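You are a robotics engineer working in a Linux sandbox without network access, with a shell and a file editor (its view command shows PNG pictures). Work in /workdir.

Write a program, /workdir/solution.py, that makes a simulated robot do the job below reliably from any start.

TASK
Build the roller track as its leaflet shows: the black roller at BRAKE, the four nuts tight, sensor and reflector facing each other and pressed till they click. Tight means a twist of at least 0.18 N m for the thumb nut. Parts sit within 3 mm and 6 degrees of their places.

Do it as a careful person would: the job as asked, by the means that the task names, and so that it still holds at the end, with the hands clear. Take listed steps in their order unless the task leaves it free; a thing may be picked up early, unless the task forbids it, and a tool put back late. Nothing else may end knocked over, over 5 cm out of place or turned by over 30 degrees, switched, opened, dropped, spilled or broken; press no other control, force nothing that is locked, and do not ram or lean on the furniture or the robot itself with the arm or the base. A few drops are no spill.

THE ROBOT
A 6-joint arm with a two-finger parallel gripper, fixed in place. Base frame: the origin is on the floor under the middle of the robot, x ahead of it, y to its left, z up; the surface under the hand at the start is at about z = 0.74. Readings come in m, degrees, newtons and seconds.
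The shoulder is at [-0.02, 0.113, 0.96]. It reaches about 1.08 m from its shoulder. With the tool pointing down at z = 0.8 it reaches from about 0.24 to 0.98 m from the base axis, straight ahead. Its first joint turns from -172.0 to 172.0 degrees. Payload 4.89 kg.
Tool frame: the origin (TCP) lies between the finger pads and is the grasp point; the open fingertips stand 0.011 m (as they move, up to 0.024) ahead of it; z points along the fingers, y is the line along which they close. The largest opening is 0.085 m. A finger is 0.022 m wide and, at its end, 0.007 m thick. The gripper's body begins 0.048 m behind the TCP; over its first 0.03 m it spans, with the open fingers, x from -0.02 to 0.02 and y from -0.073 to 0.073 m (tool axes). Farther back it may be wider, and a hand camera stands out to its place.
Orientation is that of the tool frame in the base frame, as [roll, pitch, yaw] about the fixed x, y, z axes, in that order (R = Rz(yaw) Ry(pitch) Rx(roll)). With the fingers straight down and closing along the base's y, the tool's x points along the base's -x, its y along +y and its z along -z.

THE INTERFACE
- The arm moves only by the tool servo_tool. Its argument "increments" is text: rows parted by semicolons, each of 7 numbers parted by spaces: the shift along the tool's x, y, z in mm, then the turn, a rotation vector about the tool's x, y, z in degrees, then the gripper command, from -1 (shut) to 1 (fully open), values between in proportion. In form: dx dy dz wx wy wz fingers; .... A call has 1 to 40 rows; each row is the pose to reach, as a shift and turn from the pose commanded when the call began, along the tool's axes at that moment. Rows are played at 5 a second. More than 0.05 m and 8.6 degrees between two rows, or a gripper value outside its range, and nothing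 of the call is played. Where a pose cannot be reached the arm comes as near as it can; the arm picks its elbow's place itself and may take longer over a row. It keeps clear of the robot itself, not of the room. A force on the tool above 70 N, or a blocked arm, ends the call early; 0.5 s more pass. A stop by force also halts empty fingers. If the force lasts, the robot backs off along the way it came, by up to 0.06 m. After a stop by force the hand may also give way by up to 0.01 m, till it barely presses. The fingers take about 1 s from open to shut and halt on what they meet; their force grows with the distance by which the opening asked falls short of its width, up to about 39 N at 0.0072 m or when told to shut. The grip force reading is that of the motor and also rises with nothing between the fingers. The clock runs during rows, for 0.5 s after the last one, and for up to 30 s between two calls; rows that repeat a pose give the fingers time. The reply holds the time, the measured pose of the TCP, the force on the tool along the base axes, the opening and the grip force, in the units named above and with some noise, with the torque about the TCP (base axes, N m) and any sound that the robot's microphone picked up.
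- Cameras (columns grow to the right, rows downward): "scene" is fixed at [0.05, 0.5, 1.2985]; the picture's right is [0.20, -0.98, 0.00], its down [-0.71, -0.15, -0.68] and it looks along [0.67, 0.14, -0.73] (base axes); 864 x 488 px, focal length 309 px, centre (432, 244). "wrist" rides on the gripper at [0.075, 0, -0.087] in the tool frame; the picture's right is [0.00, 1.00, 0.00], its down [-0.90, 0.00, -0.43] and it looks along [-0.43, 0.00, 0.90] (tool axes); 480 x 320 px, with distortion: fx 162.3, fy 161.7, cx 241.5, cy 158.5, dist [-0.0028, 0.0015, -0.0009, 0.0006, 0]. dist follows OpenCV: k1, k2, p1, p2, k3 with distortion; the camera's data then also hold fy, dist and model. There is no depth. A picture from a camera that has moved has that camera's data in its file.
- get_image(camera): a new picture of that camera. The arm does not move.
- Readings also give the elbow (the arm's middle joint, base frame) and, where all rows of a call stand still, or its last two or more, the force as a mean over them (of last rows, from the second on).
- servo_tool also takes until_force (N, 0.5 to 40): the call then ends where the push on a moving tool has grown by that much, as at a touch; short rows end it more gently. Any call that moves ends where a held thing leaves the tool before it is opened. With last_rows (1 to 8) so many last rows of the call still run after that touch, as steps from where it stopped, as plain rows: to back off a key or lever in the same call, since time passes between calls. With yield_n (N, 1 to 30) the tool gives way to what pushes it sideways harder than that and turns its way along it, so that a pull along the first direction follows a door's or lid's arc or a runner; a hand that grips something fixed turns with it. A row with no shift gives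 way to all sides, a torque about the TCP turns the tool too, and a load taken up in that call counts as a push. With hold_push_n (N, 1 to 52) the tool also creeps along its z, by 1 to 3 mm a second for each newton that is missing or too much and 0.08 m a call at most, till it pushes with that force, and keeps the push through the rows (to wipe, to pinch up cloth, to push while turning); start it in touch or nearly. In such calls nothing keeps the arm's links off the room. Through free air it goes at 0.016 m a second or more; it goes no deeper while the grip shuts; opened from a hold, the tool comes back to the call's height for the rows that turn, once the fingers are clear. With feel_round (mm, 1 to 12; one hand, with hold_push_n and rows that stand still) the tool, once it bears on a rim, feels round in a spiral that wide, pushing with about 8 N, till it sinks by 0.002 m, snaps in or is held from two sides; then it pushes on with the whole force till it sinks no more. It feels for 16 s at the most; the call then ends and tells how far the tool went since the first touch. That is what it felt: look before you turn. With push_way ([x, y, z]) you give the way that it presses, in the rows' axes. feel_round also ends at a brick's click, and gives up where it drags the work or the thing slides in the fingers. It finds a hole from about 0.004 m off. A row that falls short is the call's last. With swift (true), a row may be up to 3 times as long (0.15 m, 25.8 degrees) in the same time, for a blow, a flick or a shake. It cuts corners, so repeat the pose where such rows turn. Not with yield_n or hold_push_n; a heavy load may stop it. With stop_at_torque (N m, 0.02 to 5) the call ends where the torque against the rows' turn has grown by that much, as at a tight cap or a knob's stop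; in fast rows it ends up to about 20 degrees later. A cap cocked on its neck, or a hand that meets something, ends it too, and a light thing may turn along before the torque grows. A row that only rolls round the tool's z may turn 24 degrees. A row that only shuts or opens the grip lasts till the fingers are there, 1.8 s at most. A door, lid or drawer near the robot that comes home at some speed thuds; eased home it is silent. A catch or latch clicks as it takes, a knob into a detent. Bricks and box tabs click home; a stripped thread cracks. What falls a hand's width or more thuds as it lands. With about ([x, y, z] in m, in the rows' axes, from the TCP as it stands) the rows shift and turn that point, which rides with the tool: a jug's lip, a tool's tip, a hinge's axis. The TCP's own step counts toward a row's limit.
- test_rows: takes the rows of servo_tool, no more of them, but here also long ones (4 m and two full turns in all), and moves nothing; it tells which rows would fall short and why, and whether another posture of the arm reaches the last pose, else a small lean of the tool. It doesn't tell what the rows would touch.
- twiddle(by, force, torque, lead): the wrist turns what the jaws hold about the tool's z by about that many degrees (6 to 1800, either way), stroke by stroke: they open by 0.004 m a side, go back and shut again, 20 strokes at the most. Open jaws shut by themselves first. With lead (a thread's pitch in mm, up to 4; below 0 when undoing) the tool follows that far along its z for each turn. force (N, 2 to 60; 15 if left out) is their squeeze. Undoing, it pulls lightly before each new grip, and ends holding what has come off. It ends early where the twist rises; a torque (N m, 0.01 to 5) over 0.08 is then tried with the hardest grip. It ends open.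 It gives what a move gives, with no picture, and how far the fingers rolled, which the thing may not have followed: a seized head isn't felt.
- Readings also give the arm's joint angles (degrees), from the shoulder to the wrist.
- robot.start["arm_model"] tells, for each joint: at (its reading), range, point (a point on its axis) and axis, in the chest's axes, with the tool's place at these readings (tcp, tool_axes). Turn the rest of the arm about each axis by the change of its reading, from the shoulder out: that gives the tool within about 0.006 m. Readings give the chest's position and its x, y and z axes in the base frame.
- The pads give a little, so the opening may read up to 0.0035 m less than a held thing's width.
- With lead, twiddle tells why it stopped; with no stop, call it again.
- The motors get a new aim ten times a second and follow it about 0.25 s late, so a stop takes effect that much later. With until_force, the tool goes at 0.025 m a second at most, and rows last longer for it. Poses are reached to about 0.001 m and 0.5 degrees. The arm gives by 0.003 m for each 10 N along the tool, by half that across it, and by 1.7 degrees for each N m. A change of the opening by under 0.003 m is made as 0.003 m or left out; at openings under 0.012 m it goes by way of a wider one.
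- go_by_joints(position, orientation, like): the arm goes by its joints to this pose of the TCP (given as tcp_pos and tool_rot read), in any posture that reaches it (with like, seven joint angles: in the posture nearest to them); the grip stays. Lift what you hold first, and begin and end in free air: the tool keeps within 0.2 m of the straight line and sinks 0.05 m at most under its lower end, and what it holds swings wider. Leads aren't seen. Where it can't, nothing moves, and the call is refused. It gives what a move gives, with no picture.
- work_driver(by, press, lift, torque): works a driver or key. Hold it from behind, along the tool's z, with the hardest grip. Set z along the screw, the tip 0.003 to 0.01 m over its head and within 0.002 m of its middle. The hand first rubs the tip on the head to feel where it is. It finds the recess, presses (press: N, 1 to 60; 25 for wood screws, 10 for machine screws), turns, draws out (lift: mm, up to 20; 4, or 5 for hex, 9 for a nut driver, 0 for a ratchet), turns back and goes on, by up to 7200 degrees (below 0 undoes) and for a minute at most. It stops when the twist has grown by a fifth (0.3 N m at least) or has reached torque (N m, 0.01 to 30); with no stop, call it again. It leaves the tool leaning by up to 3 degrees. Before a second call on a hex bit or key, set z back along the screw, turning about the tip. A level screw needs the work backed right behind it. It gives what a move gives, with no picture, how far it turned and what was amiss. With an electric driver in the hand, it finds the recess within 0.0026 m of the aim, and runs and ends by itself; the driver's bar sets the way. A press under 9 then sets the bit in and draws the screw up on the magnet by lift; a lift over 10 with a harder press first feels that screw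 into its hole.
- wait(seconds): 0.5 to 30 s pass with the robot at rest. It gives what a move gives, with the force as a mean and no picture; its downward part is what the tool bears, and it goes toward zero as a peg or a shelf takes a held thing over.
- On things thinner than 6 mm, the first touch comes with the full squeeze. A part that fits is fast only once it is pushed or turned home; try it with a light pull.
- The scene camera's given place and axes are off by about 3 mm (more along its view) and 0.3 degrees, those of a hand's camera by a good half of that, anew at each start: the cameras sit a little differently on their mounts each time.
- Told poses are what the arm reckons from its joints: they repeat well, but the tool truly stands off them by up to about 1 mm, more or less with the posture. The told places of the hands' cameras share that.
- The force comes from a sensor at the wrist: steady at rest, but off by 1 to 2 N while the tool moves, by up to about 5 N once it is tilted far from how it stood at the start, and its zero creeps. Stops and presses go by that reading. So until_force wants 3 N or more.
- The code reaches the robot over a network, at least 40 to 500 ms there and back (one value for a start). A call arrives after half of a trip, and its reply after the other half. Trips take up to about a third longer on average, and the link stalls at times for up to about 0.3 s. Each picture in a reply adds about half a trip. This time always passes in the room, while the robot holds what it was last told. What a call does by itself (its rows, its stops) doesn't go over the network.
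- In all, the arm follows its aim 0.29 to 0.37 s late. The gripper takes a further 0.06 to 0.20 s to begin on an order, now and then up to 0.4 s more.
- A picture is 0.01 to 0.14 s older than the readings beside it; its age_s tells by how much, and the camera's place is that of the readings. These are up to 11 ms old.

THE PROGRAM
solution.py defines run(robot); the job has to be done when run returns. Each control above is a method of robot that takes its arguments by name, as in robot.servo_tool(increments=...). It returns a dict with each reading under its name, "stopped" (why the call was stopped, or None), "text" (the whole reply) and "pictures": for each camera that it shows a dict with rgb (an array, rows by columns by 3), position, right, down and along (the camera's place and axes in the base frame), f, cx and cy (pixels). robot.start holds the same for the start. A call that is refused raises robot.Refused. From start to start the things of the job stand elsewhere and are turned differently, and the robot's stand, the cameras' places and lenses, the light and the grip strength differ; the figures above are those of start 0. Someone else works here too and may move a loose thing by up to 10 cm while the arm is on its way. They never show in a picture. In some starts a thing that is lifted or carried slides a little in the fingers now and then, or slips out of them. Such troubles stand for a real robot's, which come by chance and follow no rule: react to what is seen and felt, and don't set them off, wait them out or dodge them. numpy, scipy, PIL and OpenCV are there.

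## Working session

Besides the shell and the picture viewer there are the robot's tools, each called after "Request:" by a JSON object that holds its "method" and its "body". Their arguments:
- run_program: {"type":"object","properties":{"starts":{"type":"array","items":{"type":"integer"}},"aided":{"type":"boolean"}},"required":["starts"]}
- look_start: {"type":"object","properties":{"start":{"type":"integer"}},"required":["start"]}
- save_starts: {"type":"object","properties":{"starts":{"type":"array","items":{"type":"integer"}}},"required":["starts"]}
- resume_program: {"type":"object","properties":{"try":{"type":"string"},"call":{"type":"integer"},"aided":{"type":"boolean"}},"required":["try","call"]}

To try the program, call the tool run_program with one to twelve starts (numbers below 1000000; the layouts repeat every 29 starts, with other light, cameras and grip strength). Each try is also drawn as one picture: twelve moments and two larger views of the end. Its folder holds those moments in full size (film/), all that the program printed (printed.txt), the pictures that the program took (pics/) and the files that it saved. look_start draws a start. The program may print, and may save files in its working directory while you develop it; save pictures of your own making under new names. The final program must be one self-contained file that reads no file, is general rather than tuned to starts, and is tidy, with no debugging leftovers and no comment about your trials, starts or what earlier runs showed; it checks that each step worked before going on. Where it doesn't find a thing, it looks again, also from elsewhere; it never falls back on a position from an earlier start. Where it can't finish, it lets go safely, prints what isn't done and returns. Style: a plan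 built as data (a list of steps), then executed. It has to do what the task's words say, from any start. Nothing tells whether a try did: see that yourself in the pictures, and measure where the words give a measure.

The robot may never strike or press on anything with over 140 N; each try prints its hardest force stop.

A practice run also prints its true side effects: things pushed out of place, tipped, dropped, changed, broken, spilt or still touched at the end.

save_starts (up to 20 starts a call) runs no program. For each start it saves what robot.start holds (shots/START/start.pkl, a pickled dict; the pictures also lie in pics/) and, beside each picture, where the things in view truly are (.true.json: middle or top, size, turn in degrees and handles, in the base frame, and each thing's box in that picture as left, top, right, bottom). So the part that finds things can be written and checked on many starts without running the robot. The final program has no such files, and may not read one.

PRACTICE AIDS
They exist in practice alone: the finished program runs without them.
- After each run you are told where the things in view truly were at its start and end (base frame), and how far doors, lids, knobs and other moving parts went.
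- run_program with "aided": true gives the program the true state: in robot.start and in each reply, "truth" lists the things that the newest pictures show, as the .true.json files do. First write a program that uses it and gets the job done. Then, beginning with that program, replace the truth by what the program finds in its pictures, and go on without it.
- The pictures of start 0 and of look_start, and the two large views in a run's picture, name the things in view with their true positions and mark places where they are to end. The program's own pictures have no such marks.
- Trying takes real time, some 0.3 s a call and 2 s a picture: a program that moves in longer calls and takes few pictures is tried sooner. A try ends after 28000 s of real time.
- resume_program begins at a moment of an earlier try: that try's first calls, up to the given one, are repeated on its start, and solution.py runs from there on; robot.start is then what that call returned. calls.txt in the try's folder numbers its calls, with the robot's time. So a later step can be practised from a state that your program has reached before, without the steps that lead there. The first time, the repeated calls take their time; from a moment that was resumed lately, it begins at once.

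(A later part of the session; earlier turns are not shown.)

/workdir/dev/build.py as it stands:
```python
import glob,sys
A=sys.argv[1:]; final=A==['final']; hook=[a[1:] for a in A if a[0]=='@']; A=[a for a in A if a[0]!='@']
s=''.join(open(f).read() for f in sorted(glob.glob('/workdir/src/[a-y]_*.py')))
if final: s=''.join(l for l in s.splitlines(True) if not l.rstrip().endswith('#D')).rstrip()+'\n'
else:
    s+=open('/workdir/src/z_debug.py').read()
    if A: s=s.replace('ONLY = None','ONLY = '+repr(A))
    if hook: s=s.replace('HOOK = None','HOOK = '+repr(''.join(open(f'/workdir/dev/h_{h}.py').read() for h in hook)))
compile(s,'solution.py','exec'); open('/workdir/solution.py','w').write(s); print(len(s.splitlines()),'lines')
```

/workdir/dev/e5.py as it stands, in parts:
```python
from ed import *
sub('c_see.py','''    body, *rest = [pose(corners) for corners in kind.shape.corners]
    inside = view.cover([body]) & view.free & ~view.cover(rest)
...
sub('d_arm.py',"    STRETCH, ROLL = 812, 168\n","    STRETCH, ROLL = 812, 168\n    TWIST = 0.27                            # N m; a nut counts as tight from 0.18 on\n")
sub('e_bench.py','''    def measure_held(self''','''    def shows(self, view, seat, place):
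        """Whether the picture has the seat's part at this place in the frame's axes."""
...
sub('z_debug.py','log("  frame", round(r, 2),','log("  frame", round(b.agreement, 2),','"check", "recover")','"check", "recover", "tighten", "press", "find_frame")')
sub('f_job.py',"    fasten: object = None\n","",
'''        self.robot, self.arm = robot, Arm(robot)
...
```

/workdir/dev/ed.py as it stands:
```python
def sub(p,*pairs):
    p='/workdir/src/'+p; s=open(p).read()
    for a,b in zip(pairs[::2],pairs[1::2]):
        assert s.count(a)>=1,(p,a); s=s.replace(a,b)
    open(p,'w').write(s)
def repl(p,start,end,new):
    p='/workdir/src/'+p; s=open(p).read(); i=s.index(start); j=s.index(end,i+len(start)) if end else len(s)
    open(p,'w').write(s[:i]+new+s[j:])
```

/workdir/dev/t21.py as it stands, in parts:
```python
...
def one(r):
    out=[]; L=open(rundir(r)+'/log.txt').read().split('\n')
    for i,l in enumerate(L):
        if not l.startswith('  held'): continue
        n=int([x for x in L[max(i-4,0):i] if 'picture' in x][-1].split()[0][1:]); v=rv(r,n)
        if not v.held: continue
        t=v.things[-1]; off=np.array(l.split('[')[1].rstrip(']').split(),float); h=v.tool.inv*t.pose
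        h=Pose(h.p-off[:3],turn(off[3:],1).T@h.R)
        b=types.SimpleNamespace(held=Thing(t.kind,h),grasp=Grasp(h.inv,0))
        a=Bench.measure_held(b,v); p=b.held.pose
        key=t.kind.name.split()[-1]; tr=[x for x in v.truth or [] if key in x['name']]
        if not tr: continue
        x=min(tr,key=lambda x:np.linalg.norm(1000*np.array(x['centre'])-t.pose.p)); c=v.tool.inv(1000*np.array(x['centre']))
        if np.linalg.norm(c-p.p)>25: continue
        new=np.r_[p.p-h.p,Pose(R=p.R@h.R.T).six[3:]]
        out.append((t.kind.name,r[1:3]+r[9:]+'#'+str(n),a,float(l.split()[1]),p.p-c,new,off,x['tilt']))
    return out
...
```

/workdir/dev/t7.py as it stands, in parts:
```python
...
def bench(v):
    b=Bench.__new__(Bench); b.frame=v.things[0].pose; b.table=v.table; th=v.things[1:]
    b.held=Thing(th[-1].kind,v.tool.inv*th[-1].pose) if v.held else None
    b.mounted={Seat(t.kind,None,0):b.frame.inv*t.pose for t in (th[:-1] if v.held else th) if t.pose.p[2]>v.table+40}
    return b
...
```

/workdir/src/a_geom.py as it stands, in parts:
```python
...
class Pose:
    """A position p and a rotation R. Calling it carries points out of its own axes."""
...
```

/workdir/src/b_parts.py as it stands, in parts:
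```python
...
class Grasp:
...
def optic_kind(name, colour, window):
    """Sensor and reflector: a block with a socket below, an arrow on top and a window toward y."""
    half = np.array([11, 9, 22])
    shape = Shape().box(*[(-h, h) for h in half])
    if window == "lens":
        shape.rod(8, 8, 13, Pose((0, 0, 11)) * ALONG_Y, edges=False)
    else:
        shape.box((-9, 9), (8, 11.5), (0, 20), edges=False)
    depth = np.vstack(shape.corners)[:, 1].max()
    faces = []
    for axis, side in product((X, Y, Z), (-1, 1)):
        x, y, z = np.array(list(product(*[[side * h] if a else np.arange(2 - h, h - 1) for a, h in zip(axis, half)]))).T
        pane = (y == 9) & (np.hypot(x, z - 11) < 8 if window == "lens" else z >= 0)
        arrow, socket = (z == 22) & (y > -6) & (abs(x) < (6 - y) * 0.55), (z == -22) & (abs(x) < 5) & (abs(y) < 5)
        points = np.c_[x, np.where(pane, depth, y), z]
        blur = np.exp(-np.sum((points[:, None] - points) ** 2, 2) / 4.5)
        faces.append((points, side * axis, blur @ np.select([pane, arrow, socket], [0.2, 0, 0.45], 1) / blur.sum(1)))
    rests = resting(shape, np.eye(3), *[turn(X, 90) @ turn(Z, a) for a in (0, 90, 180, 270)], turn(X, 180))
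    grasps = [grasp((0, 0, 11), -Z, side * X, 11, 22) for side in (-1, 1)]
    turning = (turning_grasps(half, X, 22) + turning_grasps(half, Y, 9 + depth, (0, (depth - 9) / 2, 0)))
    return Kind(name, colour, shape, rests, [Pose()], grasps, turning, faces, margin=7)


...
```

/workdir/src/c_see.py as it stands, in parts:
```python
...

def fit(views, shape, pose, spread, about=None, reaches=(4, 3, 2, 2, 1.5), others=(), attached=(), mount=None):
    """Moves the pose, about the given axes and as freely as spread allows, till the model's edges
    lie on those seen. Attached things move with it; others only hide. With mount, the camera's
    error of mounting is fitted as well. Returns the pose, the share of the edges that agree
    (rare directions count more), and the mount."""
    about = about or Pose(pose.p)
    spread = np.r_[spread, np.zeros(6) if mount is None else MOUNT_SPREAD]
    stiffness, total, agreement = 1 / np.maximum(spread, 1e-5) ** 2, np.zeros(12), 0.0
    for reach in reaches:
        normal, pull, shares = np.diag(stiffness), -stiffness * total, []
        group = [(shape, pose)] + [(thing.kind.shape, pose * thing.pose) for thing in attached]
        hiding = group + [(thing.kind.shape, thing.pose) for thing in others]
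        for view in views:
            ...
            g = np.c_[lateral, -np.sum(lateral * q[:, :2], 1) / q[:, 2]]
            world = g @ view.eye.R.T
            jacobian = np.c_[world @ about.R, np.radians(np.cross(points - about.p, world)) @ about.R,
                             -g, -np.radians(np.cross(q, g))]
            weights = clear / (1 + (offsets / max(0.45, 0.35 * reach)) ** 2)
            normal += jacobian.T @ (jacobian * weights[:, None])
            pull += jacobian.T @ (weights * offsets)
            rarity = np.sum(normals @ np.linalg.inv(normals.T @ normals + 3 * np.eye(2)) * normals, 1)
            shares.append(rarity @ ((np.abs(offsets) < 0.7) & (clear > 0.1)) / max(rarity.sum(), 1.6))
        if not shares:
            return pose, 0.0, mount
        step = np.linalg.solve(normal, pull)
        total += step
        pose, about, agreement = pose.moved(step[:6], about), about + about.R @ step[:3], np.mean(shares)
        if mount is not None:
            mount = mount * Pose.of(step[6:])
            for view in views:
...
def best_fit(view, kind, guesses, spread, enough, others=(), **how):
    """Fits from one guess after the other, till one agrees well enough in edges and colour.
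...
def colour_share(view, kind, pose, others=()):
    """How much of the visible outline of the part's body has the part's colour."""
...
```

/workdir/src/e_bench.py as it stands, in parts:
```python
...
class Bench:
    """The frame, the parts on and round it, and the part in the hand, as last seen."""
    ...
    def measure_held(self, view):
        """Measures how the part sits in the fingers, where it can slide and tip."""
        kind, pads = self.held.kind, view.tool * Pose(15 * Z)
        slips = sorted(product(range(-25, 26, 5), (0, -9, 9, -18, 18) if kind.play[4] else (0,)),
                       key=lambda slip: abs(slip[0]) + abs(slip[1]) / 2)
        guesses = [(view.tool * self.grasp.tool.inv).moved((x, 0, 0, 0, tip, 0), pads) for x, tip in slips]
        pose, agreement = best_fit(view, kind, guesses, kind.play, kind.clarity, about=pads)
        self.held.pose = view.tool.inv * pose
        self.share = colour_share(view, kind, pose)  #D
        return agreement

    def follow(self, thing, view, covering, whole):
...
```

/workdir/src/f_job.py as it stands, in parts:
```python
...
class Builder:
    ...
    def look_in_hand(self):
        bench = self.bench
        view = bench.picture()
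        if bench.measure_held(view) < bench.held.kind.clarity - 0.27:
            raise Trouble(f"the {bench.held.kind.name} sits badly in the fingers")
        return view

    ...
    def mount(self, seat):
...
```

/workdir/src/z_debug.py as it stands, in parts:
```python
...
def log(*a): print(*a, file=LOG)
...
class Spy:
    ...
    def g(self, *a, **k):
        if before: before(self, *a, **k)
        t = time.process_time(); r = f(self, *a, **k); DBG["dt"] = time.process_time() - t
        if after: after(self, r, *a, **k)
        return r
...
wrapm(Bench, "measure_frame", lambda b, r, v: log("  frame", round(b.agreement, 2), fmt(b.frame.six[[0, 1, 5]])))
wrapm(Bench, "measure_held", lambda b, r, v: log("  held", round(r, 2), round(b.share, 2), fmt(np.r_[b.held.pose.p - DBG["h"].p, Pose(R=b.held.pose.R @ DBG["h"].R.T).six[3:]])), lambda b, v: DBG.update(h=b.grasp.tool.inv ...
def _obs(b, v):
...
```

```bash
cd /workdir/dev; python3 - <<'E'
from ed import *
sub('c_see.py','''reaches=(4, 3, 2, 2, 1.5), others=(), attached=(), mount=None):
    """Moves the pose, about the given axes and as freely as spread allows, till the model's edges
    lie on those seen. Attached things move with it; others only hide. With mount, the camera's
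    error of mounting is fitted as well. Returns the pose, the share of the edges that agree
    (rare directions count more), and the mount."""''','''reaches=(4, 3, 2, 2, 1.5), others=(), attached=(), mount=None,
        directions=1.6):
    """Moves the pose, about the given axes and as freely as spread allows, till the model's edges
    lie on those seen. Attached things move with it; others only hide. With mount, the camera's
    error of mounting is fitted as well. Returns the pose, the share of the edges that agree, and
    the mount. Rare directions count more, and full agreement takes edges in so many directions."""''',
'max(rarity.sum(), 1.6))','max(rarity.sum(), directions))')
sub('e_bench.py','''        pose, agreement = best_fit(view, kind, guesses, kind.play, kind.clarity, about=pads)
''','''        directions = 1.6 if self.grasp in kind.grasps else 0.9      # held aslant, only cross edges show
        pose, agreement = best_fit(view, kind, guesses, kind.play, kind.clarity, about=pads, directions=directions)
''')
s=open('t21.py').read()
s=s.replace("grasp=Grasp(h.inv,0))","grasp=min(t.kind.grasps+t.kind.turning,key=lambda g:np.abs((g.tool*h).six).max()))")
s=s.replace("        if not tr: continue\n","        if not tr: tr=[dict(centre=(v.tool*p).p/1000,tilt=None)]\n")
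s=s.replace("out.append((t.kind.name,","out.append((t.kind.name+('' if b.grasp in t.kind.grasps else ' T'),")
open('t21.py','w').write(s)
E
python3 t21.py 022_start2[3-7] 020 019 | cut -c1-250; python3 st.py 022 | cut -c1-220
```

```text
black roller n10 agree med 0.97 (old 0.97) low [(0.8, '2225#36'), (0.93, '2225#34'), (0.95, '2226#28')] err med [-0.01 -0.28 -0.21] sd [0.42 0.73 0.36]
blue roller  n62 agree med 0.94 (old 0.94) low [(0.78, '2226#46'), (0.82, '2223#140'), (0.84, '2224#136')] err med [-0.18 -0.26  0.16] sd [0.53 0.79 0.62]
      2225#144 0.86 err [-0.08 -0.52 -2.19] new [ 0.28 -0.42 -2.04 -0.    2.98 -0.2 ] old [ 0.28 -2.04  2.98] tilt 89
      2225#146 0.91 err [ 0.22 -1.13 -1.81] new [ 0.16 -0.48 -1.84  0.    2.81 -0.04] old [ 0.16 -1.84  2.81] tilt 93
      2225#154 0.86 err [-0.18 -0.2  -1.15] new [ 0.25 -0.46 -1.84  0.    3.41 -0.09] old [ 0.25 -1.84  3.41] tilt 92
guide rail   n20 agree med 1.00 (old 1.00) low [(1.0, '2226#153'), (1.0, '2223#170'), (1.0, '2223#172')] err med [-0.39  0.27 -0.15] sd [0.68 0.5  0.33]
thumb nut    n60 agree med 0.72 (old 0.72) low [(0.47, '2225#287'), (0.47, '2225#323'), (0.48, '2225#253')] err med [-0.47 -0.03  0.16] sd [0.52 0.56 0.54]
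      2227#253 0.74 err [-2.25 -1.11  2.98] new [-2.77 -0.28 -0.51  0.   -0.   -0.  ] old [-2.77 -0.51 -0.  ] tilt 0
end stop     n18 agree med 1.00 (old 1.00) low [(0.96, '2227#366'), (0.99, '1924#281'), (0.99, '1924#242')] err med [-0.12 -0.    0.  ] sd [0.31 0.53 0.41]
reflector T  n30 agree med 0.88 (old 0.51) low [(0.67, '2226#379'), (0.76, '2227#496'), (0.79, '2226#351')] err med [0. 0. 0.] sd [1.59 0.63 0.92]
      2224#364 0.8 err [ 0. -0. -0.] new [-3.66 -0.   -0.75  0.   -5.05  0.01] old [6.39 0.78 8.85] tilt None
      2225#378 1.0 err [ 0. -0.  0.] new [-1.17  0.21  0.25  0.   -2.01  0.08] old [-1.17  0.25 -2.01] tilt None
      2225#380 0.98 err [-0.  0.  0.] new [-1.41  0.19  0.79 -0.01 -2.85  0.13] old [-1.41  0.79 -2.85] tilt None
      2227#388 0.8 err [4.5  1.55 2.25] new [ 6.39  0.    2.57  0.   17.95 -0.  ] old [ 6.39  2.57 17.95] tilt 90
      2227#414 0.97 err [-2.32  1.92 -0.36] new [-1.08 -0.01  0.13  0.    0.2   0.04] old [-1.08  0.13  0.2 ] tilt 90
      2227#416 0.84 err [-1.    0.51 -2.07] new [ 0.33 -0.   -0.73 -0.   -0.73  0.01] old [ 0.33 -0.73 -0.73] tilt 0
      2227#442 0.87 err [4.31 1.32 2.44] new [ 5.67 -0.    2.53 -0.   17.99  0.  ] old [ 5.67  2.53 17.99] tilt 90
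      2227#468 0.97 err [-2.44  1.66 -0.36] new [-1.16 -0.01 -0.02  0.   -0.2   0.07] old [-1.16 -0.02 -0.2 ] tilt 90
      2227#470 0.82 err [-1.44  0.05 -2.25] new [ 0.36 -0.   -0.72  0.   -0.78  0.01] old [ 0.36 -0.72 -0.78] tilt 1
      2227#496 0.76 err [1.82 1.66 1.83] new [ 4.1  -0.    1.77  0.   10.69  0.02] old [ 4.1   1.77 10.69] tilt 91
      2227#522 1.0 err [-2.58  1.12  0.22] new [-1.23 -0.01  0.32 -0.   -0.17  0.06] old [-1.23  0.32 -0.17] tilt 90
      2227#524 0.82 err [-3.6  -0.14 -1.11] new [-0.99  0.    0.58 -0.01 -0.62  0.02] old [ 0.55 -0.75 -0.86] tilt 1
reflector    n7 agree med 0.88 (old 0.88) low [(0.78, '2225#399'), (0.79, '2223#481'), (0.87, '2225#397')] err med [0. 0. 0.] sd [0. 0. 0.]
      2223#481 0.79 err [0. 0. 0.] new [ 0.19  0.17 -0.82  0.   -3.43 -0.02] old [ 0.19 -0.82 -3.43] tilt None
      2223#509 0.88 err [-0. -0.  0.] new [ 0.81  0.16 -0.65  0.   -2.08 -0.02] old [ 0.81 -0.65 -2.08] tilt None
      2223#511 0.88 err [-0.  0.  0.] new [ 0.61 -0.02 -0.26 -0.   -2.19 -0.02] old [ 0.61 -0.26 -2.19] tilt None
      2224#443 0.98 err [0. 0. 0.] new [ 0.84 -0.25 -0.64  0.   -2.6  -0.01] old [ 0.84 -0.64 -2.6 ] tilt None
      2225#399 0.78 err [ 0. -0.  0.] new [-1.07 -0.07 -0.54 -0.   -2.2  -0.01] old [-1.07 -0.54 -2.2 ] tilt None
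sensor T     n10 agree med 0.94 (old 0.94) low [(0.75, '2223#553'), (0.82, '2223#551'), (0.83, '2224#504')] err med [-1.46 -1.69  0.75] sd [2.45 2.43 1.23]
      2223#551 0.82 err [-5.77  2.66  1.55] new [-6.31 -0.39  0.67 -0.01  6.84  0.07] old [-2.59 -2.12 -8.14] tilt 89
      2223#553 0.75 err [-7.61  4.06  1.06] new [-8.38  0.01 -0.09 -0.   -0.8  -0.01] old [-8.38 -0.09 -0.8 ] tilt 97
      2223#574 0.95 err [-0.97  3.1   0.19] new [ 0.34  0.66  1.33  0.   -3.56 -0.25] old [ 0.34  1.33 -3.56] tilt 90
      2223#576 1.0 err [ 1.21  1.57 -2.56] new [ 2.33  0.46  0.19 -0.    0.51 -0.13] old [2.33 0.19 0.51] tilt 1
      2224#483 0.97 err [-1.62 -2.08  0.22] new [ 0.88 -0.12  0.02 -0.    2.76 -0.51] old [0.88 0.02 2.76] tilt 88
sensor       n7 agree med 0.90 (old 0.90) low [(0.88, '2223#595'), (0.89, '2225#462'), (0.9, '2224#521')] err med [ 1.43 -0.63  1.11] sd [0.42 0.74 0.38]
thumb nut T  n14 agree med 0.73 (old 0.66) low [(0.35, '2025#168'), (0.38, '2025#56'), (0.42, '2024#154')] err med [-0.23 -0.49 -0.07] sd [0.51 0.41 0.79]
end stop T   n8 agree med 1.00 (old 1.00) low [(0.66, '1924#184'), (0.99, '1924#225'), (1.0, '1924#264')] err med [0. 0. 0.] sd [0. 0. 0.]
frame black roller         n12 med 0.88 low 0.84(25#36) 0.85(24#38) 0.85(28#30)
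frame blue roller          n62 med 0.86 low 0.72(25#144) 0.74(25#165) 0.75(23#148)
frame bring frame within r n1 med 0.95 low 0.95(27#28)
frame click reflector home n6 med 0.84 low 0.77(25#409) 0.82(23#520) 0.84(24#452)
frame click sensor home    n6 med 0.86 low 0.83(23#619) 0.84(25#489) 0.85(24#549)
frame end stop             n10 med 0.85 low 0.82(23#361) 0.83(25#357) 0.85(24#342)
frame rail                 n22 med 0.92 low 0.82(25#185) 0.84(23#200) 0.85(23#189)
frame reflector            n24 med 0.93 low 0.66(25#399) 0.76(25#407) 0.80(24#450)
frame sensor               n7 med 0.88 low 0.84(25#464) 0.86(25#472) 0.88(23#595)
frame start nut            n40 med 0.89 low 0.76(24#245) 0.78(27#228) 0.80(27#330)
frame tighten nut          n40 med 0.89 low 0.70(24#256) 0.73(25#334) 0.74(24#218)
held black roller         n12 med 0.97 low 0.80(25#36) 0.93(25#34) 0.95(26#28) col [0.92 0.92 0.93] max|off| [1.  0.8 2.6 0.  1.  0.4] z 0.3
held blue roller          n62 med 0.94 low 0.78(26#46) 0.82(23#140) 0.84(24#136) col [0.85 0.85 0.86] max|off| [1.4 0.8 2.  0.  3.4 0.4] z -0.0
held end stop             n10 med 1.00 low 0.96(27#366) 1.00(23#359) 1.00(24#340) col [0.93 0.94 0.94] max|off| [0.9 0.7 1.2 0.  1.3 0.2] z 0.3
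held rail                 n20 med 1.00 low 1.00(23#170) 1.00(23#172) 1.00(23#187) col [0.88 0.89 0.9 ] max|off| [1.3 0.7 1.  0.  1.2 0.3] z -0.1
held reflector            n37 med 0.54 low 0.43(27#524) 0.44(27#496) 0.45(27#388) col [0.42 0.43 0.44] max|off| [ 7.2  0.3  2.6  0.  18.   0.1] z 0.1
held sensor               n17 med 0.93 low 0.65(23#551) 0.75(23#553) 0.83(24#504) col [0.78 0.8  0.82] max|off| [8.4 0.7 2.1 0.  8.1 0.5] z 0.2
held start nut            n40 med 0.68 low 0.47(25#287) 0.47(25#323) 0.48(25#251) col [0.83 0.86 0.86] max|off| [2.8 0.5 0.5 0.  0.  0. ] z 0.1
shows black roller         n6 med 0.77 low 0.63(23#40) 0.69(24#38) 0.76(28#38) col [0.95 0.95 0.97] max|off| [0.4 1.6 0.6 0.4 0.  0.5] z 0.2
shows blue roller          n30 med 0.94 low 0.76(27#117) 0.87(24#109) 0.88(24#91) col [0.93 0.94 0.95] max|off| [1.  2.2 1.8 1.6 0.  0.4] z -0.8
shows click reflector home n3 med 0.92 low 0.79(25#427) 0.92(24#467) 0.93(23#535) col [0.8  0.81 0.85] max|off| [0.3 0.4 0.5 0.6 0.2 0.2] z -0.3
shows click sensor home    n3 med 0.89 low 0.70(23#619) 0.89(25#489) 0.90(24#549) col [0.91 0.92 0.96] max|off| [1.  0.3 1.  0.2 1.2 0.4] z 0.6
shows end stop             n5 med 0.99 low 0.94(25#364) 0.98(26#337) 0.99(23#368) col [0.95 0.95 0.96] max|off| [0.6 0.6 0.8 0.5 2.1 0.3] z 0.0
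shows rail                 n10 med 1.00 low 1.00(23#179) 1.00(23#200) 1.00(24#164) col [0.94 0.94 0.95] max|off| [0.8 0.3 0.8 0.  0.3 0.1] z 0.4
shows reflector            n5 med 0.82 low 0.29(23#493) 0.62(23#491) 0.82(25#407) col [0.16 0.16 0.76] max|off| [0.3 0.9 1.1 0.7 0.6 0.1] z -0.6
shows sensor               n3 med 0.78 low 0.69(25#472) 0.78(23#602) 0.86(24#532) col [0.93 0.93 0.98] max|off| [0.6 1.1 0.9 0.7 1.3 0.4] z 0.7
shows start nut            n20 med 0.91 low 0.77(27#264) 0.80(24#245) 0.85(26#201) col [0.75 0.78 0.8 ] max|off| [0.8 0.8 1.4 0.2 0.2 0. ] z -0.7
shows tighten nut          n20 med 0.92 low 0.83(27#239) 0.85(23#275) 0.85(26#314) col [0.75 0.75 0.8 ] max|off| [0.7 0.7 0.9 0.1 0.4 0. ] z -0.2
```

```bash
cd /workdir/dev; python3 - <<'E'
from ed import *
sub('e_bench.py','''        """Measures how the part sits in the fingers, where it can slide and tip."""
''','''        """Measures how the part sits in the fingers, where it can slide and tip; tells whether it was found."""
''','''        directions = 1.6 if self.grasp in kind.grasps else 0.9      # held aslant, only cross edges show
        pose, agreement = best_fit(view, kind, guesses, kind.play, kind.clarity, about=pads, directions=directions)
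''','''        # Of a part held aslant for turning over, only the cross edges show.
        clarity, directions = (kind.clarity, 1.6) if self.grasp in kind.grasps else (0.75 * kind.clarity, 0.9)
        pose, agreement = best_fit(view, kind, guesses, kind.play, clarity, about=pads, directions=directions)
''','''        self.share = colour_share(view, kind, pose)  #D
        return agreement
''','''        self.share, self.fitted = colour_share(view, kind, pose), agreement  #D
        return agreement > clarity - 0.27
''')
sub('f_job.py','''        if bench.measure_held(view) < bench.held.kind.clarity - 0.27:''','''        if not bench.measure_held(view):''')
sub('z_debug.py','log("  held", round(r, 2)','log("  held", round(b.fitted, 2)')
s=open('t21.py').read()
s=s.replace("a=Bench.measure_held(b,v);","Bench.measure_held(b,v); a=b.fitted;")
open('t21.py','w').write(s)
E
python3 t21.py 022_start2[3-7] 020 019 016 015 | grep -A14 -E '^(sensor|reflector)' | cut -c1-200
```

```text
reflector T  n52 agree med 0.86 (old 0.62) low [(0.62, '1513#361'), (0.62, '1514#432'), (0.63, '1622#362')] err med [0. 0. 0.] sd [0.84 0.52 0.62]
      2225#378 1.0 err [ 0. -0.  0.] new [-1.17  0.21  0.25  0.   -2.01  0.08] old [-1.17  0.25 -2.01] tilt None
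      2225#380 0.98 err [-0.  0.  0.] new [-1.41  0.19  0.79 -0.01 -2.85  0.13] old [-1.41  0.79 -2.85] tilt None
      2227#414 0.97 err [-2.32  1.92 -0.36] new [-1.08 -0.01  0.13  0.    0.2   0.04] old [-1.08  0.13  0.2 ] tilt 90
      2227#416 0.84 err [-1.    0.51 -2.07] new [ 0.33 -0.   -0.73 -0.   -0.73  0.01] old [ 0.33 -0.73 -0.73] tilt 0
      2227#442 0.7 err [2.28 1.32 1.84] new [ 3.64 -0.    1.92 -0.   11.96  0.02] old [ 5.67  2.53 17.99] tilt 90
      2227#468 0.97 err [-2.44  1.66 -0.36] new [-1.16 -0.01 -0.02  0.   -0.2   0.07] old [-1.16 -0.02 -0.2 ] tilt 90
      2227#470 0.82 err [-1.44  0.05 -2.25] new [ 0.36 -0.   -0.72  0.   -0.78  0.01] old [ 0.36 -0.72 -0.78] tilt 1
      2227#522 1.0 err [-2.58  1.12  0.22] new [-1.23 -0.01  0.32 -0.   -0.17  0.06] old [-1.23  0.32 -0.17] tilt 90
      2227#524 0.76 err [-2.07 -0.14 -2.43] new [ 0.55  0.   -0.75 -0.   -0.86  0.02] old [ 0.55 -0.75 -0.86] tilt 1
      1618#378 1.0 err [ 1.1   0.78 -0.62] new [ 0.53  0.06  0.21 -0.   -2.85 -0.06] old [ 0.58  0.15 -2.58] tilt 90
      1619#350 1.0 err [0. 0. 0.] new [ 0.96 -0.53  0.1  -0.01 -2.37  0.07] old [ 1.01  0.04 -2.11] tilt None
      1620#341 1.0 err [0. 0. 0.] new [ 1.1  -0.11  0.96 -0.01 -2.6   0.11] old [ 1.13  0.92 -2.15] tilt None
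      1620#343 0.86 err [0. 0. 0.] new [ 0.92 -0.12  0.69 -0.   -2.58  0.07] old [0.88 0.33 0.03] tilt None
      1622#341 0.7 err [-0.  0.  0.] new [-0.58 -0.06  1.73  0.   -4.64  0.02] old [-0.89  2.07 -5.81] tilt None
--
reflector    n29 agree med 0.91 (old 0.90) low [(0.78, '2225#399'), (0.79, '2223#481'), (0.8, '1621#348')] err med [0. 0. 0.] sd [0.09 0.2  0.17]
      2223#481 0.79 err [0. 0. 0.] new [ 0.19  0.17 -0.82  0.   -3.43 -0.02] old [ 0.19 -0.82 -3.43] tilt None
      2223#509 0.88 err [-0. -0.  0.] new [ 0.81  0.16 -0.65  0.   -2.08 -0.02] old [ 0.81 -0.65 -2.08] tilt None
      2223#511 0.88 err [-0.  0.  0.] new [ 0.61 -0.02 -0.26 -0.   -2.19 -0.02] old [ 0.61 -0.26 -2.19] tilt None
      2224#443 0.98 err [0. 0. 0.] new [ 0.84 -0.25 -0.64  0.   -2.6  -0.01] old [ 0.84 -0.64 -2.6 ] tilt None
      2225#399 0.78 err [ 0. -0.  0.] new [-1.07 -0.07 -0.54 -0.   -2.2  -0.01] old [-1.07 -0.54 -2.2 ] tilt None
      1618#397 0.81 err [-0.51  1.08  0.94] new [ 0.12  0.4   0.33  0.   -3.67  0.04] old [-0.5  -0.21 -0.89] tilt 1
      1618#399 0.95 err [0. 0. 0.] new [ 0.18  0.43 -0.85 -0.   -2.18  0.01] old [ 0.03 -0.66 -1.85] tilt None
      1513#383 0.97 err [0. 0. 0.] new [-0.99 -0.01  0.83  0.    2.69  0.  ] old [ 0.13 -0.24 -0.28] tilt None
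      1514#452 0.98 err [0. 0. 0.] new [ 1.08 -0.45 -0.56  0.   -2.64 -0.01] old [ 0.61 -0.13 -2.42] tilt None
      1515#367 0.95 err [ 0.  0. -0.] new [ 1.27  0.01  0.14 -0.   -3.44  0.02] old [ 0.26 -0.13 -1.09] tilt None
      1516#405 0.91 err [ 0. -0. -0.] new [-1.18 -0.04  0.31  0.    5.3  -0.02] old [ 0.17 -0.23  1.02] tilt None
sensor T     n32 agree med 0.94 (old 0.94) low [(0.61, '1514#496'), (0.67, '2223#551'), (0.68, '1515#406')] err med [-1.11 -1.55  0.38] sd [1.44 2.17 1.24]
      2223#551 0.67 err [-2.06  2.88 -1.24] new [-2.59 -0.17 -2.12  0.   -8.14  0.03] old [-2.59 -2.12 -8.14] tilt 89
      2223#553 0.75 err [-7.61  4.06  1.06] new [-8.38  0.01 -0.09 -0.   -0.8  -0.01] old [-8.38 -0.09 -0.8 ] tilt 97
      2223#574 0.95 err [-0.97  3.1   0.19] new [ 0.34  0.66  1.33  0.   -3.56 -0.25] old [ 0.34  1.33 -3.56] tilt 90
      2223#576 1.0 err [ 1.21  1.57 -2.56] new [ 2.33  0.46  0.19 -0.    0.51 -0.13] old [2.33 0.19 0.51] tilt 1
      2224#483 0.97 err [-1.62 -2.08  0.22] new [ 0.88 -0.12  0.02 -0.    2.76 -0.51] old [0.88 0.02 2.76] tilt 88
      1618#438 0.92 err [-0.21  2.14 -0.59] new [-0.82  0.32  0.48 -0.    0.27 -0.03] old [-0.82  0.49  0.33] tilt 90
      1618#440 0.96 err [-0.48  1.04  0.1 ] new [-0.89  0.39  0.36 -0.   -3.18  0.08] old [-0.82  0.32 -2.52] tilt 2
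      1620#403 0.95 err [-0.44  1.98  0.23] new [ 0.54 -0.31  0.42  0.   -0.21 -0.23] old [ 0.52  0.44 -0.14] tilt 90
      1620#405 0.88 err [ 0.26  2.14 -0.04] new [ 0.33 -0.4   1.21 -0.   -2.14 -0.15] old [ 1.1  -0.63  8.16] tilt 1
      1621#389 0.95 err [-0.49  2.27 -0.57] new [ 0.12 -0.41 -0.63  0.    1.   -0.04] old [ 0.06 -0.51  0.6 ] tilt 90
      1621#391 0.93 err [1.05 1.38 0.34] new [-1.26 -0.48  0.93  0.    1.   -0.08] old [-1.28  0.98  1.  ] tilt 6
      1622#422 0.95 err [-1.08 -2.23  0.09] new [-0.71 -0.52  0.48 -0.01  2.72 -0.47] old [-0.78  0.66  1.93] tilt 89
      1514#494 0.94 err [-0.79  2.05 -0.22] new [ 1.07 -0.12  0.48 -0.01 -0.18  0.08] old [1.1  0.43 0.58] tilt 90
      1514#496 0.61 err [ 0.64  2.33 -2.12] new [-0.56 -0.03 -1.49  0.01 -2.16  0.01] old [-0.52  0.77 -2.63] tilt 2
--
sensor       n28 agree med 0.91 (old 0.92) low [(0.82, '1514#514'), (0.86, '1621#410'), (0.86, '1516#462')] err med [ 1.57 -0.31  0.54] sd [1.3  0.7  0.61]
      1514#516 0.87 err [ 2.18 -0.14  0.85] new [-0.61 -0.08  0.43  0.    3.28  0.04] old [ 0.19 -0.22  0.68] tilt 2
      1516#460 1.0 err [-2.45  0.56 -0.21] new [ 1.12  0.75  0.32 -0.   -0.5   0.05] old [ 0.49  1.   -0.85] tilt 0
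      1516#462 0.86 err [-2.95  1.28 -0.7 ] new [-0.02  0.11 -1.16 -0.    3.11 -0.01] old [0.03 0.29 0.55] tilt 1
thumb nut T  n16 agree med 0.71 (old 0.66) low [(0.35, '2025#168'), (0.38, '2025#56'), (0.42, '2024#154')] err med [-0.18 -0.49 -0.06] sd [0.51 0.43 0.74]
end stop T   n8 agree med 1.00 (old 1.00) low [(0.66, '1924#184'), (0.99, '1924#225'), (1.0, '1924#264')] err med [0. 0. 0.] sd [0. 0. 0.]
```

```bash
cd /workdir/dev; grep -n "play" src_016/b_parts.py src_016/e_bench.py; for s in 23 24 25; do echo == $s; awk '/== put on the reflector/,0' ../runs/022_start$s/log.txt | awk '/ insert/,/ check/' | grep -v err | cut -c1-200 | grep -E 'insert|held|until|hold_push'; done
```

```text
src_016/b_parts.py:88:    play: tuple = (2, 1, 1, 0.1, 2, 0.5)            # how far it may be off in the fingers
src_016/b_parts.py:121:                grasps[:1], grasps[1:], clarity=0.55, play=(2, 0.5, 0.6, 0, 0, 0))
src_016/e_bench.py:81:        slips = sorted(product(range(-25, 26, 5), (0, -9, 9, -18, 18) if kind.play[4] else (0,)),
src_016/e_bench.py:84:        pose, agreement = best_fit(view, kind, guesses, kind.play, kind.clarity, axes=view.tool.R)
== 23
 insert reflector
   #482 t1675 servo  20 p [-16.84 -150.23 164.05] F [-0.9  0.6  0. ] w 0.0 heard: thud|stopped in row 6: the held thing left the tool; the commanded pose is now the measured one
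!! TROUBLE stopped in row 6: the held thing left the tool; the commanded pose is now the measured one
 insert reflector
  held 0.88 0.83 [0.61 -0.02 -0.26 0.00 -2.19 -0.02]
   #515 t1760 servo {'until_force': 6} 14 p [60.84 87.33 106.75] F [-1.3  2.5  4.3] w 22.1 
 insert sensor
  held 0.88 0.97 [-0.00 0.19 0.37 -0.00 -0.91 0.01]
   #599 t1962 servo {'until_force': 6} 14 p [61.09 -85.08 106.55] F [-0.9  0.5  4.7] w 22.1 
== 24
 insert reflector
  held 0.98 0.77 [0.84 -0.25 -0.64 0.00 -2.60 -0.01]
   #447 t1565 servo {'until_force': 6} 14 p [60.29 88.05 106.85] F [-1.   2.8  4.7] w 22.0 
 insert sensor
  held 0.95 0.95 [-0.46 -0.38 -0.02 0.00 -1.29 -0.02]
  held 1.0 0.95 [-0.49 -0.38 0.04 0.00 -1.20 -0.02]
   #529 t1743 servo {'until_force': 6} 14 p [60.62 -85.46 106.55] F [-3.3  0.3  4.6] w 22.0 
== 25
 insert reflector
  held 0.78 0.88 [-1.07 -0.07 -0.54 -0.00 -2.20 -0.01]
   #403 t1492 servo {'until_force': 6} 13 p [60.55 86.67 107.36] F [-0.   0.1  2.3] w 22.1 stopped in row 13: touch
   #404 t1494 servo {'until_force': 6} 4 p [60.63 86.60 107.16] F [-1.4  0.5  6.5] w 22.1 
 insert sensor
  held 0.96 0.97 [-0.55 -0.14 -0.38 0.00 -0.26 -0.00]
   #468 t1628 servo {'until_force': 6} 14 p [61.11 -85.64 106.16] F [-0.3  0.8  1.6] w 22.1 stopped in row 14: touch
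   #469 t1630 servo {'until_force': 6} 3 p [60.83 -85.78 106.06] F [0.8 1.4 4.9] w 22.1 
```

```bash
cd /workdir/dev; python3 - <<'E'
from ed import *
sub('b_parts.py','''[Pose()], grasps, turning, faces, margin=7)''','''[Pose()], grasps, turning, faces, margin=7, play=(3, 1, 1, 0.1, 1, 0.5))''')
E
python3 t21.py 022_start2[3-7] 016 015 | grep -A14 -E '^(sensor|reflector)' | cut -c1-200 | grep -v -E "tilt (8[89]|9[01])$"
```

```text
reflector T  n52 agree med 0.89 (old 0.62) low [(0.61, '2227#442'), (0.62, '1514#432'), (0.64, '2227#388')] err med [0. 0. 0.] sd [0.78 0.52 0.57]
      2227#416 0.84 err [-0.92  0.51 -2.14] new [ 0.41 -0.   -0.8   0.   -0.55  0.01] old [ 0.33 -0.73 -0.73] tilt 0
      2227#470 0.82 err [-1.39  0.05 -2.32] new [ 0.42 -0.   -0.79  0.   -0.6   0.01] old [ 0.36 -0.72 -0.78] tilt 1
      2227#524 0.76 err [-2.01 -0.14 -2.51] new [ 0.61  0.   -0.83  0.   -0.64  0.02] old [ 0.55 -0.75 -0.86] tilt 1
      1622#341 0.65 err [-0.  0.  0.] new [-1.09 -0.28  2.17 -0.   -7.29 -0.03] old [-0.89  2.07 -5.81] tilt None
      1514#432 0.62 err [-0.  0.  0.] new [16.41  0.    0.71 -0.   -0.12  0.  ] old [-0.22 -0.04  0.1 ] tilt None
reflector    n29 agree med 0.91 (old 0.90) low [(0.76, '1515#367'), (0.79, '2223#511'), (0.79, '1513#383')] err med [0. 0. 0.] sd [0.2  0.2  0.07]
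      1513#383 0.79 err [0. 0. 0.] new [-1.13 -0.01  0.98  0.    3.24  0.  ] old [ 0.13 -0.24 -0.28] tilt None
      1516#405 0.91 err [ 0.  0. -0.] new [-1.07 -0.04  0.13  0.    5.   -0.02] old [ 0.17 -0.23  1.02] tilt None
sensor T     n32 agree med 0.92 (old 0.94) low [(0.66, '1515#406'), (0.67, '2223#551'), (0.69, '2223#553')] err med [-1.01 -1.54  0.52] sd [0.91 2.16 1.3 ]
      2223#553 0.69 err [-0.55  3.87  0.72] new [-1.32 -0.18 -0.42  0.   -1.18  0.02] old [-8.38 -0.09 -0.8 ] tilt 97
      2223#576 1.0 err [ 1.18  1.57 -2.61] new [ 2.3   0.46  0.14  0.    0.09 -0.13] old [2.33 0.19 0.51] tilt 1
      1618#440 0.91 err [-0.48  1.02  0.2 ] new [-0.89  0.38  0.46 -0.   -1.22  0.1 ] old [-0.82  0.32 -2.52] tilt 2
      1620#405 0.76 err [ 0.47  2.1  -1.55] new [ 0.54 -0.44 -0.31 -0.    0.64 -0.08] old [ 1.1  -0.63  8.16] tilt 1
      1621#391 0.92 err [1.03 1.42 0.31] new [-1.28 -0.45  0.91  0.    0.3  -0.14] old [-1.28  0.98  1.  ] tilt 6
      1514#496 0.9 err [ 1.08  2.35 -1.15] new [-0.12 -0.   -0.52  0.01 -0.25 -0.03] old [-0.52  0.77 -2.63] tilt 2
      1515#406 0.66 err [-1.87 -2.88 -3.26] new [ 0.27  0.19 -2.51 -0.   -1.93 -0.46] old [1.86 1.98 9.04] tilt 9
--
sensor       n28 agree med 0.90 (old 0.92) low [(0.78, '1619#432'), (0.8, '1514#516'), (0.81, '1517#460')] err med [ 1.51 -0.31  0.64] sd [1.28 0.7  0.63]
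      1514#516 0.8 err [ 2.33 -0.14  0.66] new [-0.46 -0.08  0.23  0.    2.74  0.04] old [ 0.19 -0.22  0.68] tilt 2
      1516#460 1.0 err [-2.5   0.55 -0.11] new [ 1.06  0.74  0.42 -0.   -0.36  0.05] old [ 0.49  1.   -0.85] tilt 0
      1516#462 0.85 err [-2.65  1.27 -1.07] new [ 0.28  0.1  -1.54 -0.    2.13 -0.02] old [0.03 0.29 0.55] tilt 1
thumb nut T  n2 agree med 0.54 (old 0.53) low [(0.47, '1621#252'), (0.6, '1621#250')] err med [ 0.12 -0.58 -0.06] sd [0.31 0.52 0.  ]
```

```bash
cd /workdir/dev; python3 - <<'E'
from ed import *
sub('b_parts.py','''[Pose()], grasps, turning, faces, margin=7, play=(3, 1, 1, 0.1, 1, 0.5))''','''[Pose()], grasps, turning, faces,
                margin=7, clarity=0.72, play=(3, 1, 1, 0.1, 1, 0.5))''')
E
python3 t21.py 022_start2[3-7] 016 015 | grep -A14 -E '^(sensor|reflector)' | cut -c1-200 | grep -v -E "tilt (8[89]|9[01])$" | grep -v -E '2227#|^--'; python3 build.py
```

```text
      1622#341 0.65 err [-0.  0.  0.] new [-1.09 -0.28  2.17 -0.   -7.29 -0.03] old [-0.89  2.07 -5.81] tilt None
      1514#432 0.62 err [-0.  0.  0.] new [16.41  0.    0.71 -0.   -0.12  0.  ] old [-0.22 -0.04  0.1 ] tilt None
reflector    n29 agree med 0.91 (old 0.90) low [(0.76, '1515#367'), (0.79, '2223#511'), (0.79, '1513#383')] err med [0. 0. 0.] sd [0.2  0.2  0.07]
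      1513#383 0.79 err [0. 0. 0.] new [-1.13 -0.01  0.98  0.    3.24  0.  ] old [ 0.13 -0.24 -0.28] tilt None
      1516#405 0.91 err [ 0.  0. -0.] new [-1.07 -0.04  0.13  0.    5.   -0.02] old [ 0.17 -0.23  1.02] tilt None
sensor T     n32 agree med 0.92 (old 0.94) low [(0.57, '2223#551'), (0.66, '1515#406'), (0.69, '2223#553')] err med [-0.85 -1.54  0.52] sd [0.89 2.14 1.27]
      2223#553 0.69 err [-0.55  3.87  0.72] new [-1.32 -0.18 -0.42  0.   -1.18  0.02] old [-8.38 -0.09 -0.8 ] tilt 97
      2223#576 1.0 err [ 1.18  1.57 -2.61] new [ 2.3   0.46  0.14  0.    0.09 -0.13] old [2.33 0.19 0.51] tilt 1
      1618#440 0.91 err [-0.48  1.02  0.2 ] new [-0.89  0.38  0.46 -0.   -1.22  0.1 ] old [-0.82  0.32 -2.52] tilt 2
      1620#405 0.76 err [ 0.47  2.1  -1.55] new [ 0.54 -0.44 -0.31 -0.    0.64 -0.08] old [ 1.1  -0.63  8.16] tilt 1
      1621#391 0.92 err [1.03 1.42 0.31] new [-1.28 -0.45  0.91  0.    0.3  -0.14] old [-1.28  0.98  1.  ] tilt 6
      1514#496 0.9 err [ 1.08  2.35 -1.15] new [-0.12 -0.   -0.52  0.01 -0.25 -0.03] old [-0.52  0.77 -2.63] tilt 2
      1515#406 0.66 err [-1.87 -2.88 -3.26] new [ 0.27  0.19 -2.51 -0.   -1.93 -0.46] old [1.86 1.98 9.04] tilt 9
sensor       n28 agree med 0.90 (old 0.92) low [(0.78, '1619#432'), (0.8, '1514#516'), (0.81, '1517#460')] err med [ 1.51 -0.31  0.64] sd [1.28 0.7  0.63]
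      1514#516 0.8 err [ 2.33 -0.14  0.66] new [-0.46 -0.08  0.23  0.    2.74  0.04] old [ 0.19 -0.22  0.68] tilt 2
      1516#460 1.0 err [-2.5   0.55 -0.11] new [ 1.06  0.74  0.42 -0.   -0.36  0.05] old [ 0.49  1.   -0.85] tilt 0
      1516#462 0.85 err [-2.65  1.27 -1.07] new [ 0.28  0.1  -1.54 -0.    2.13 -0.02] old [0.03 0.29 0.55] tilt 1
thumb nut T  n2 agree med 0.54 (old 0.53) low [(0.47, '1621#252'), (0.6, '1621#250')] err med [ 0.12 -0.58 -0.06] sd [0.31 0.52 0.  ]
1525 lines
```

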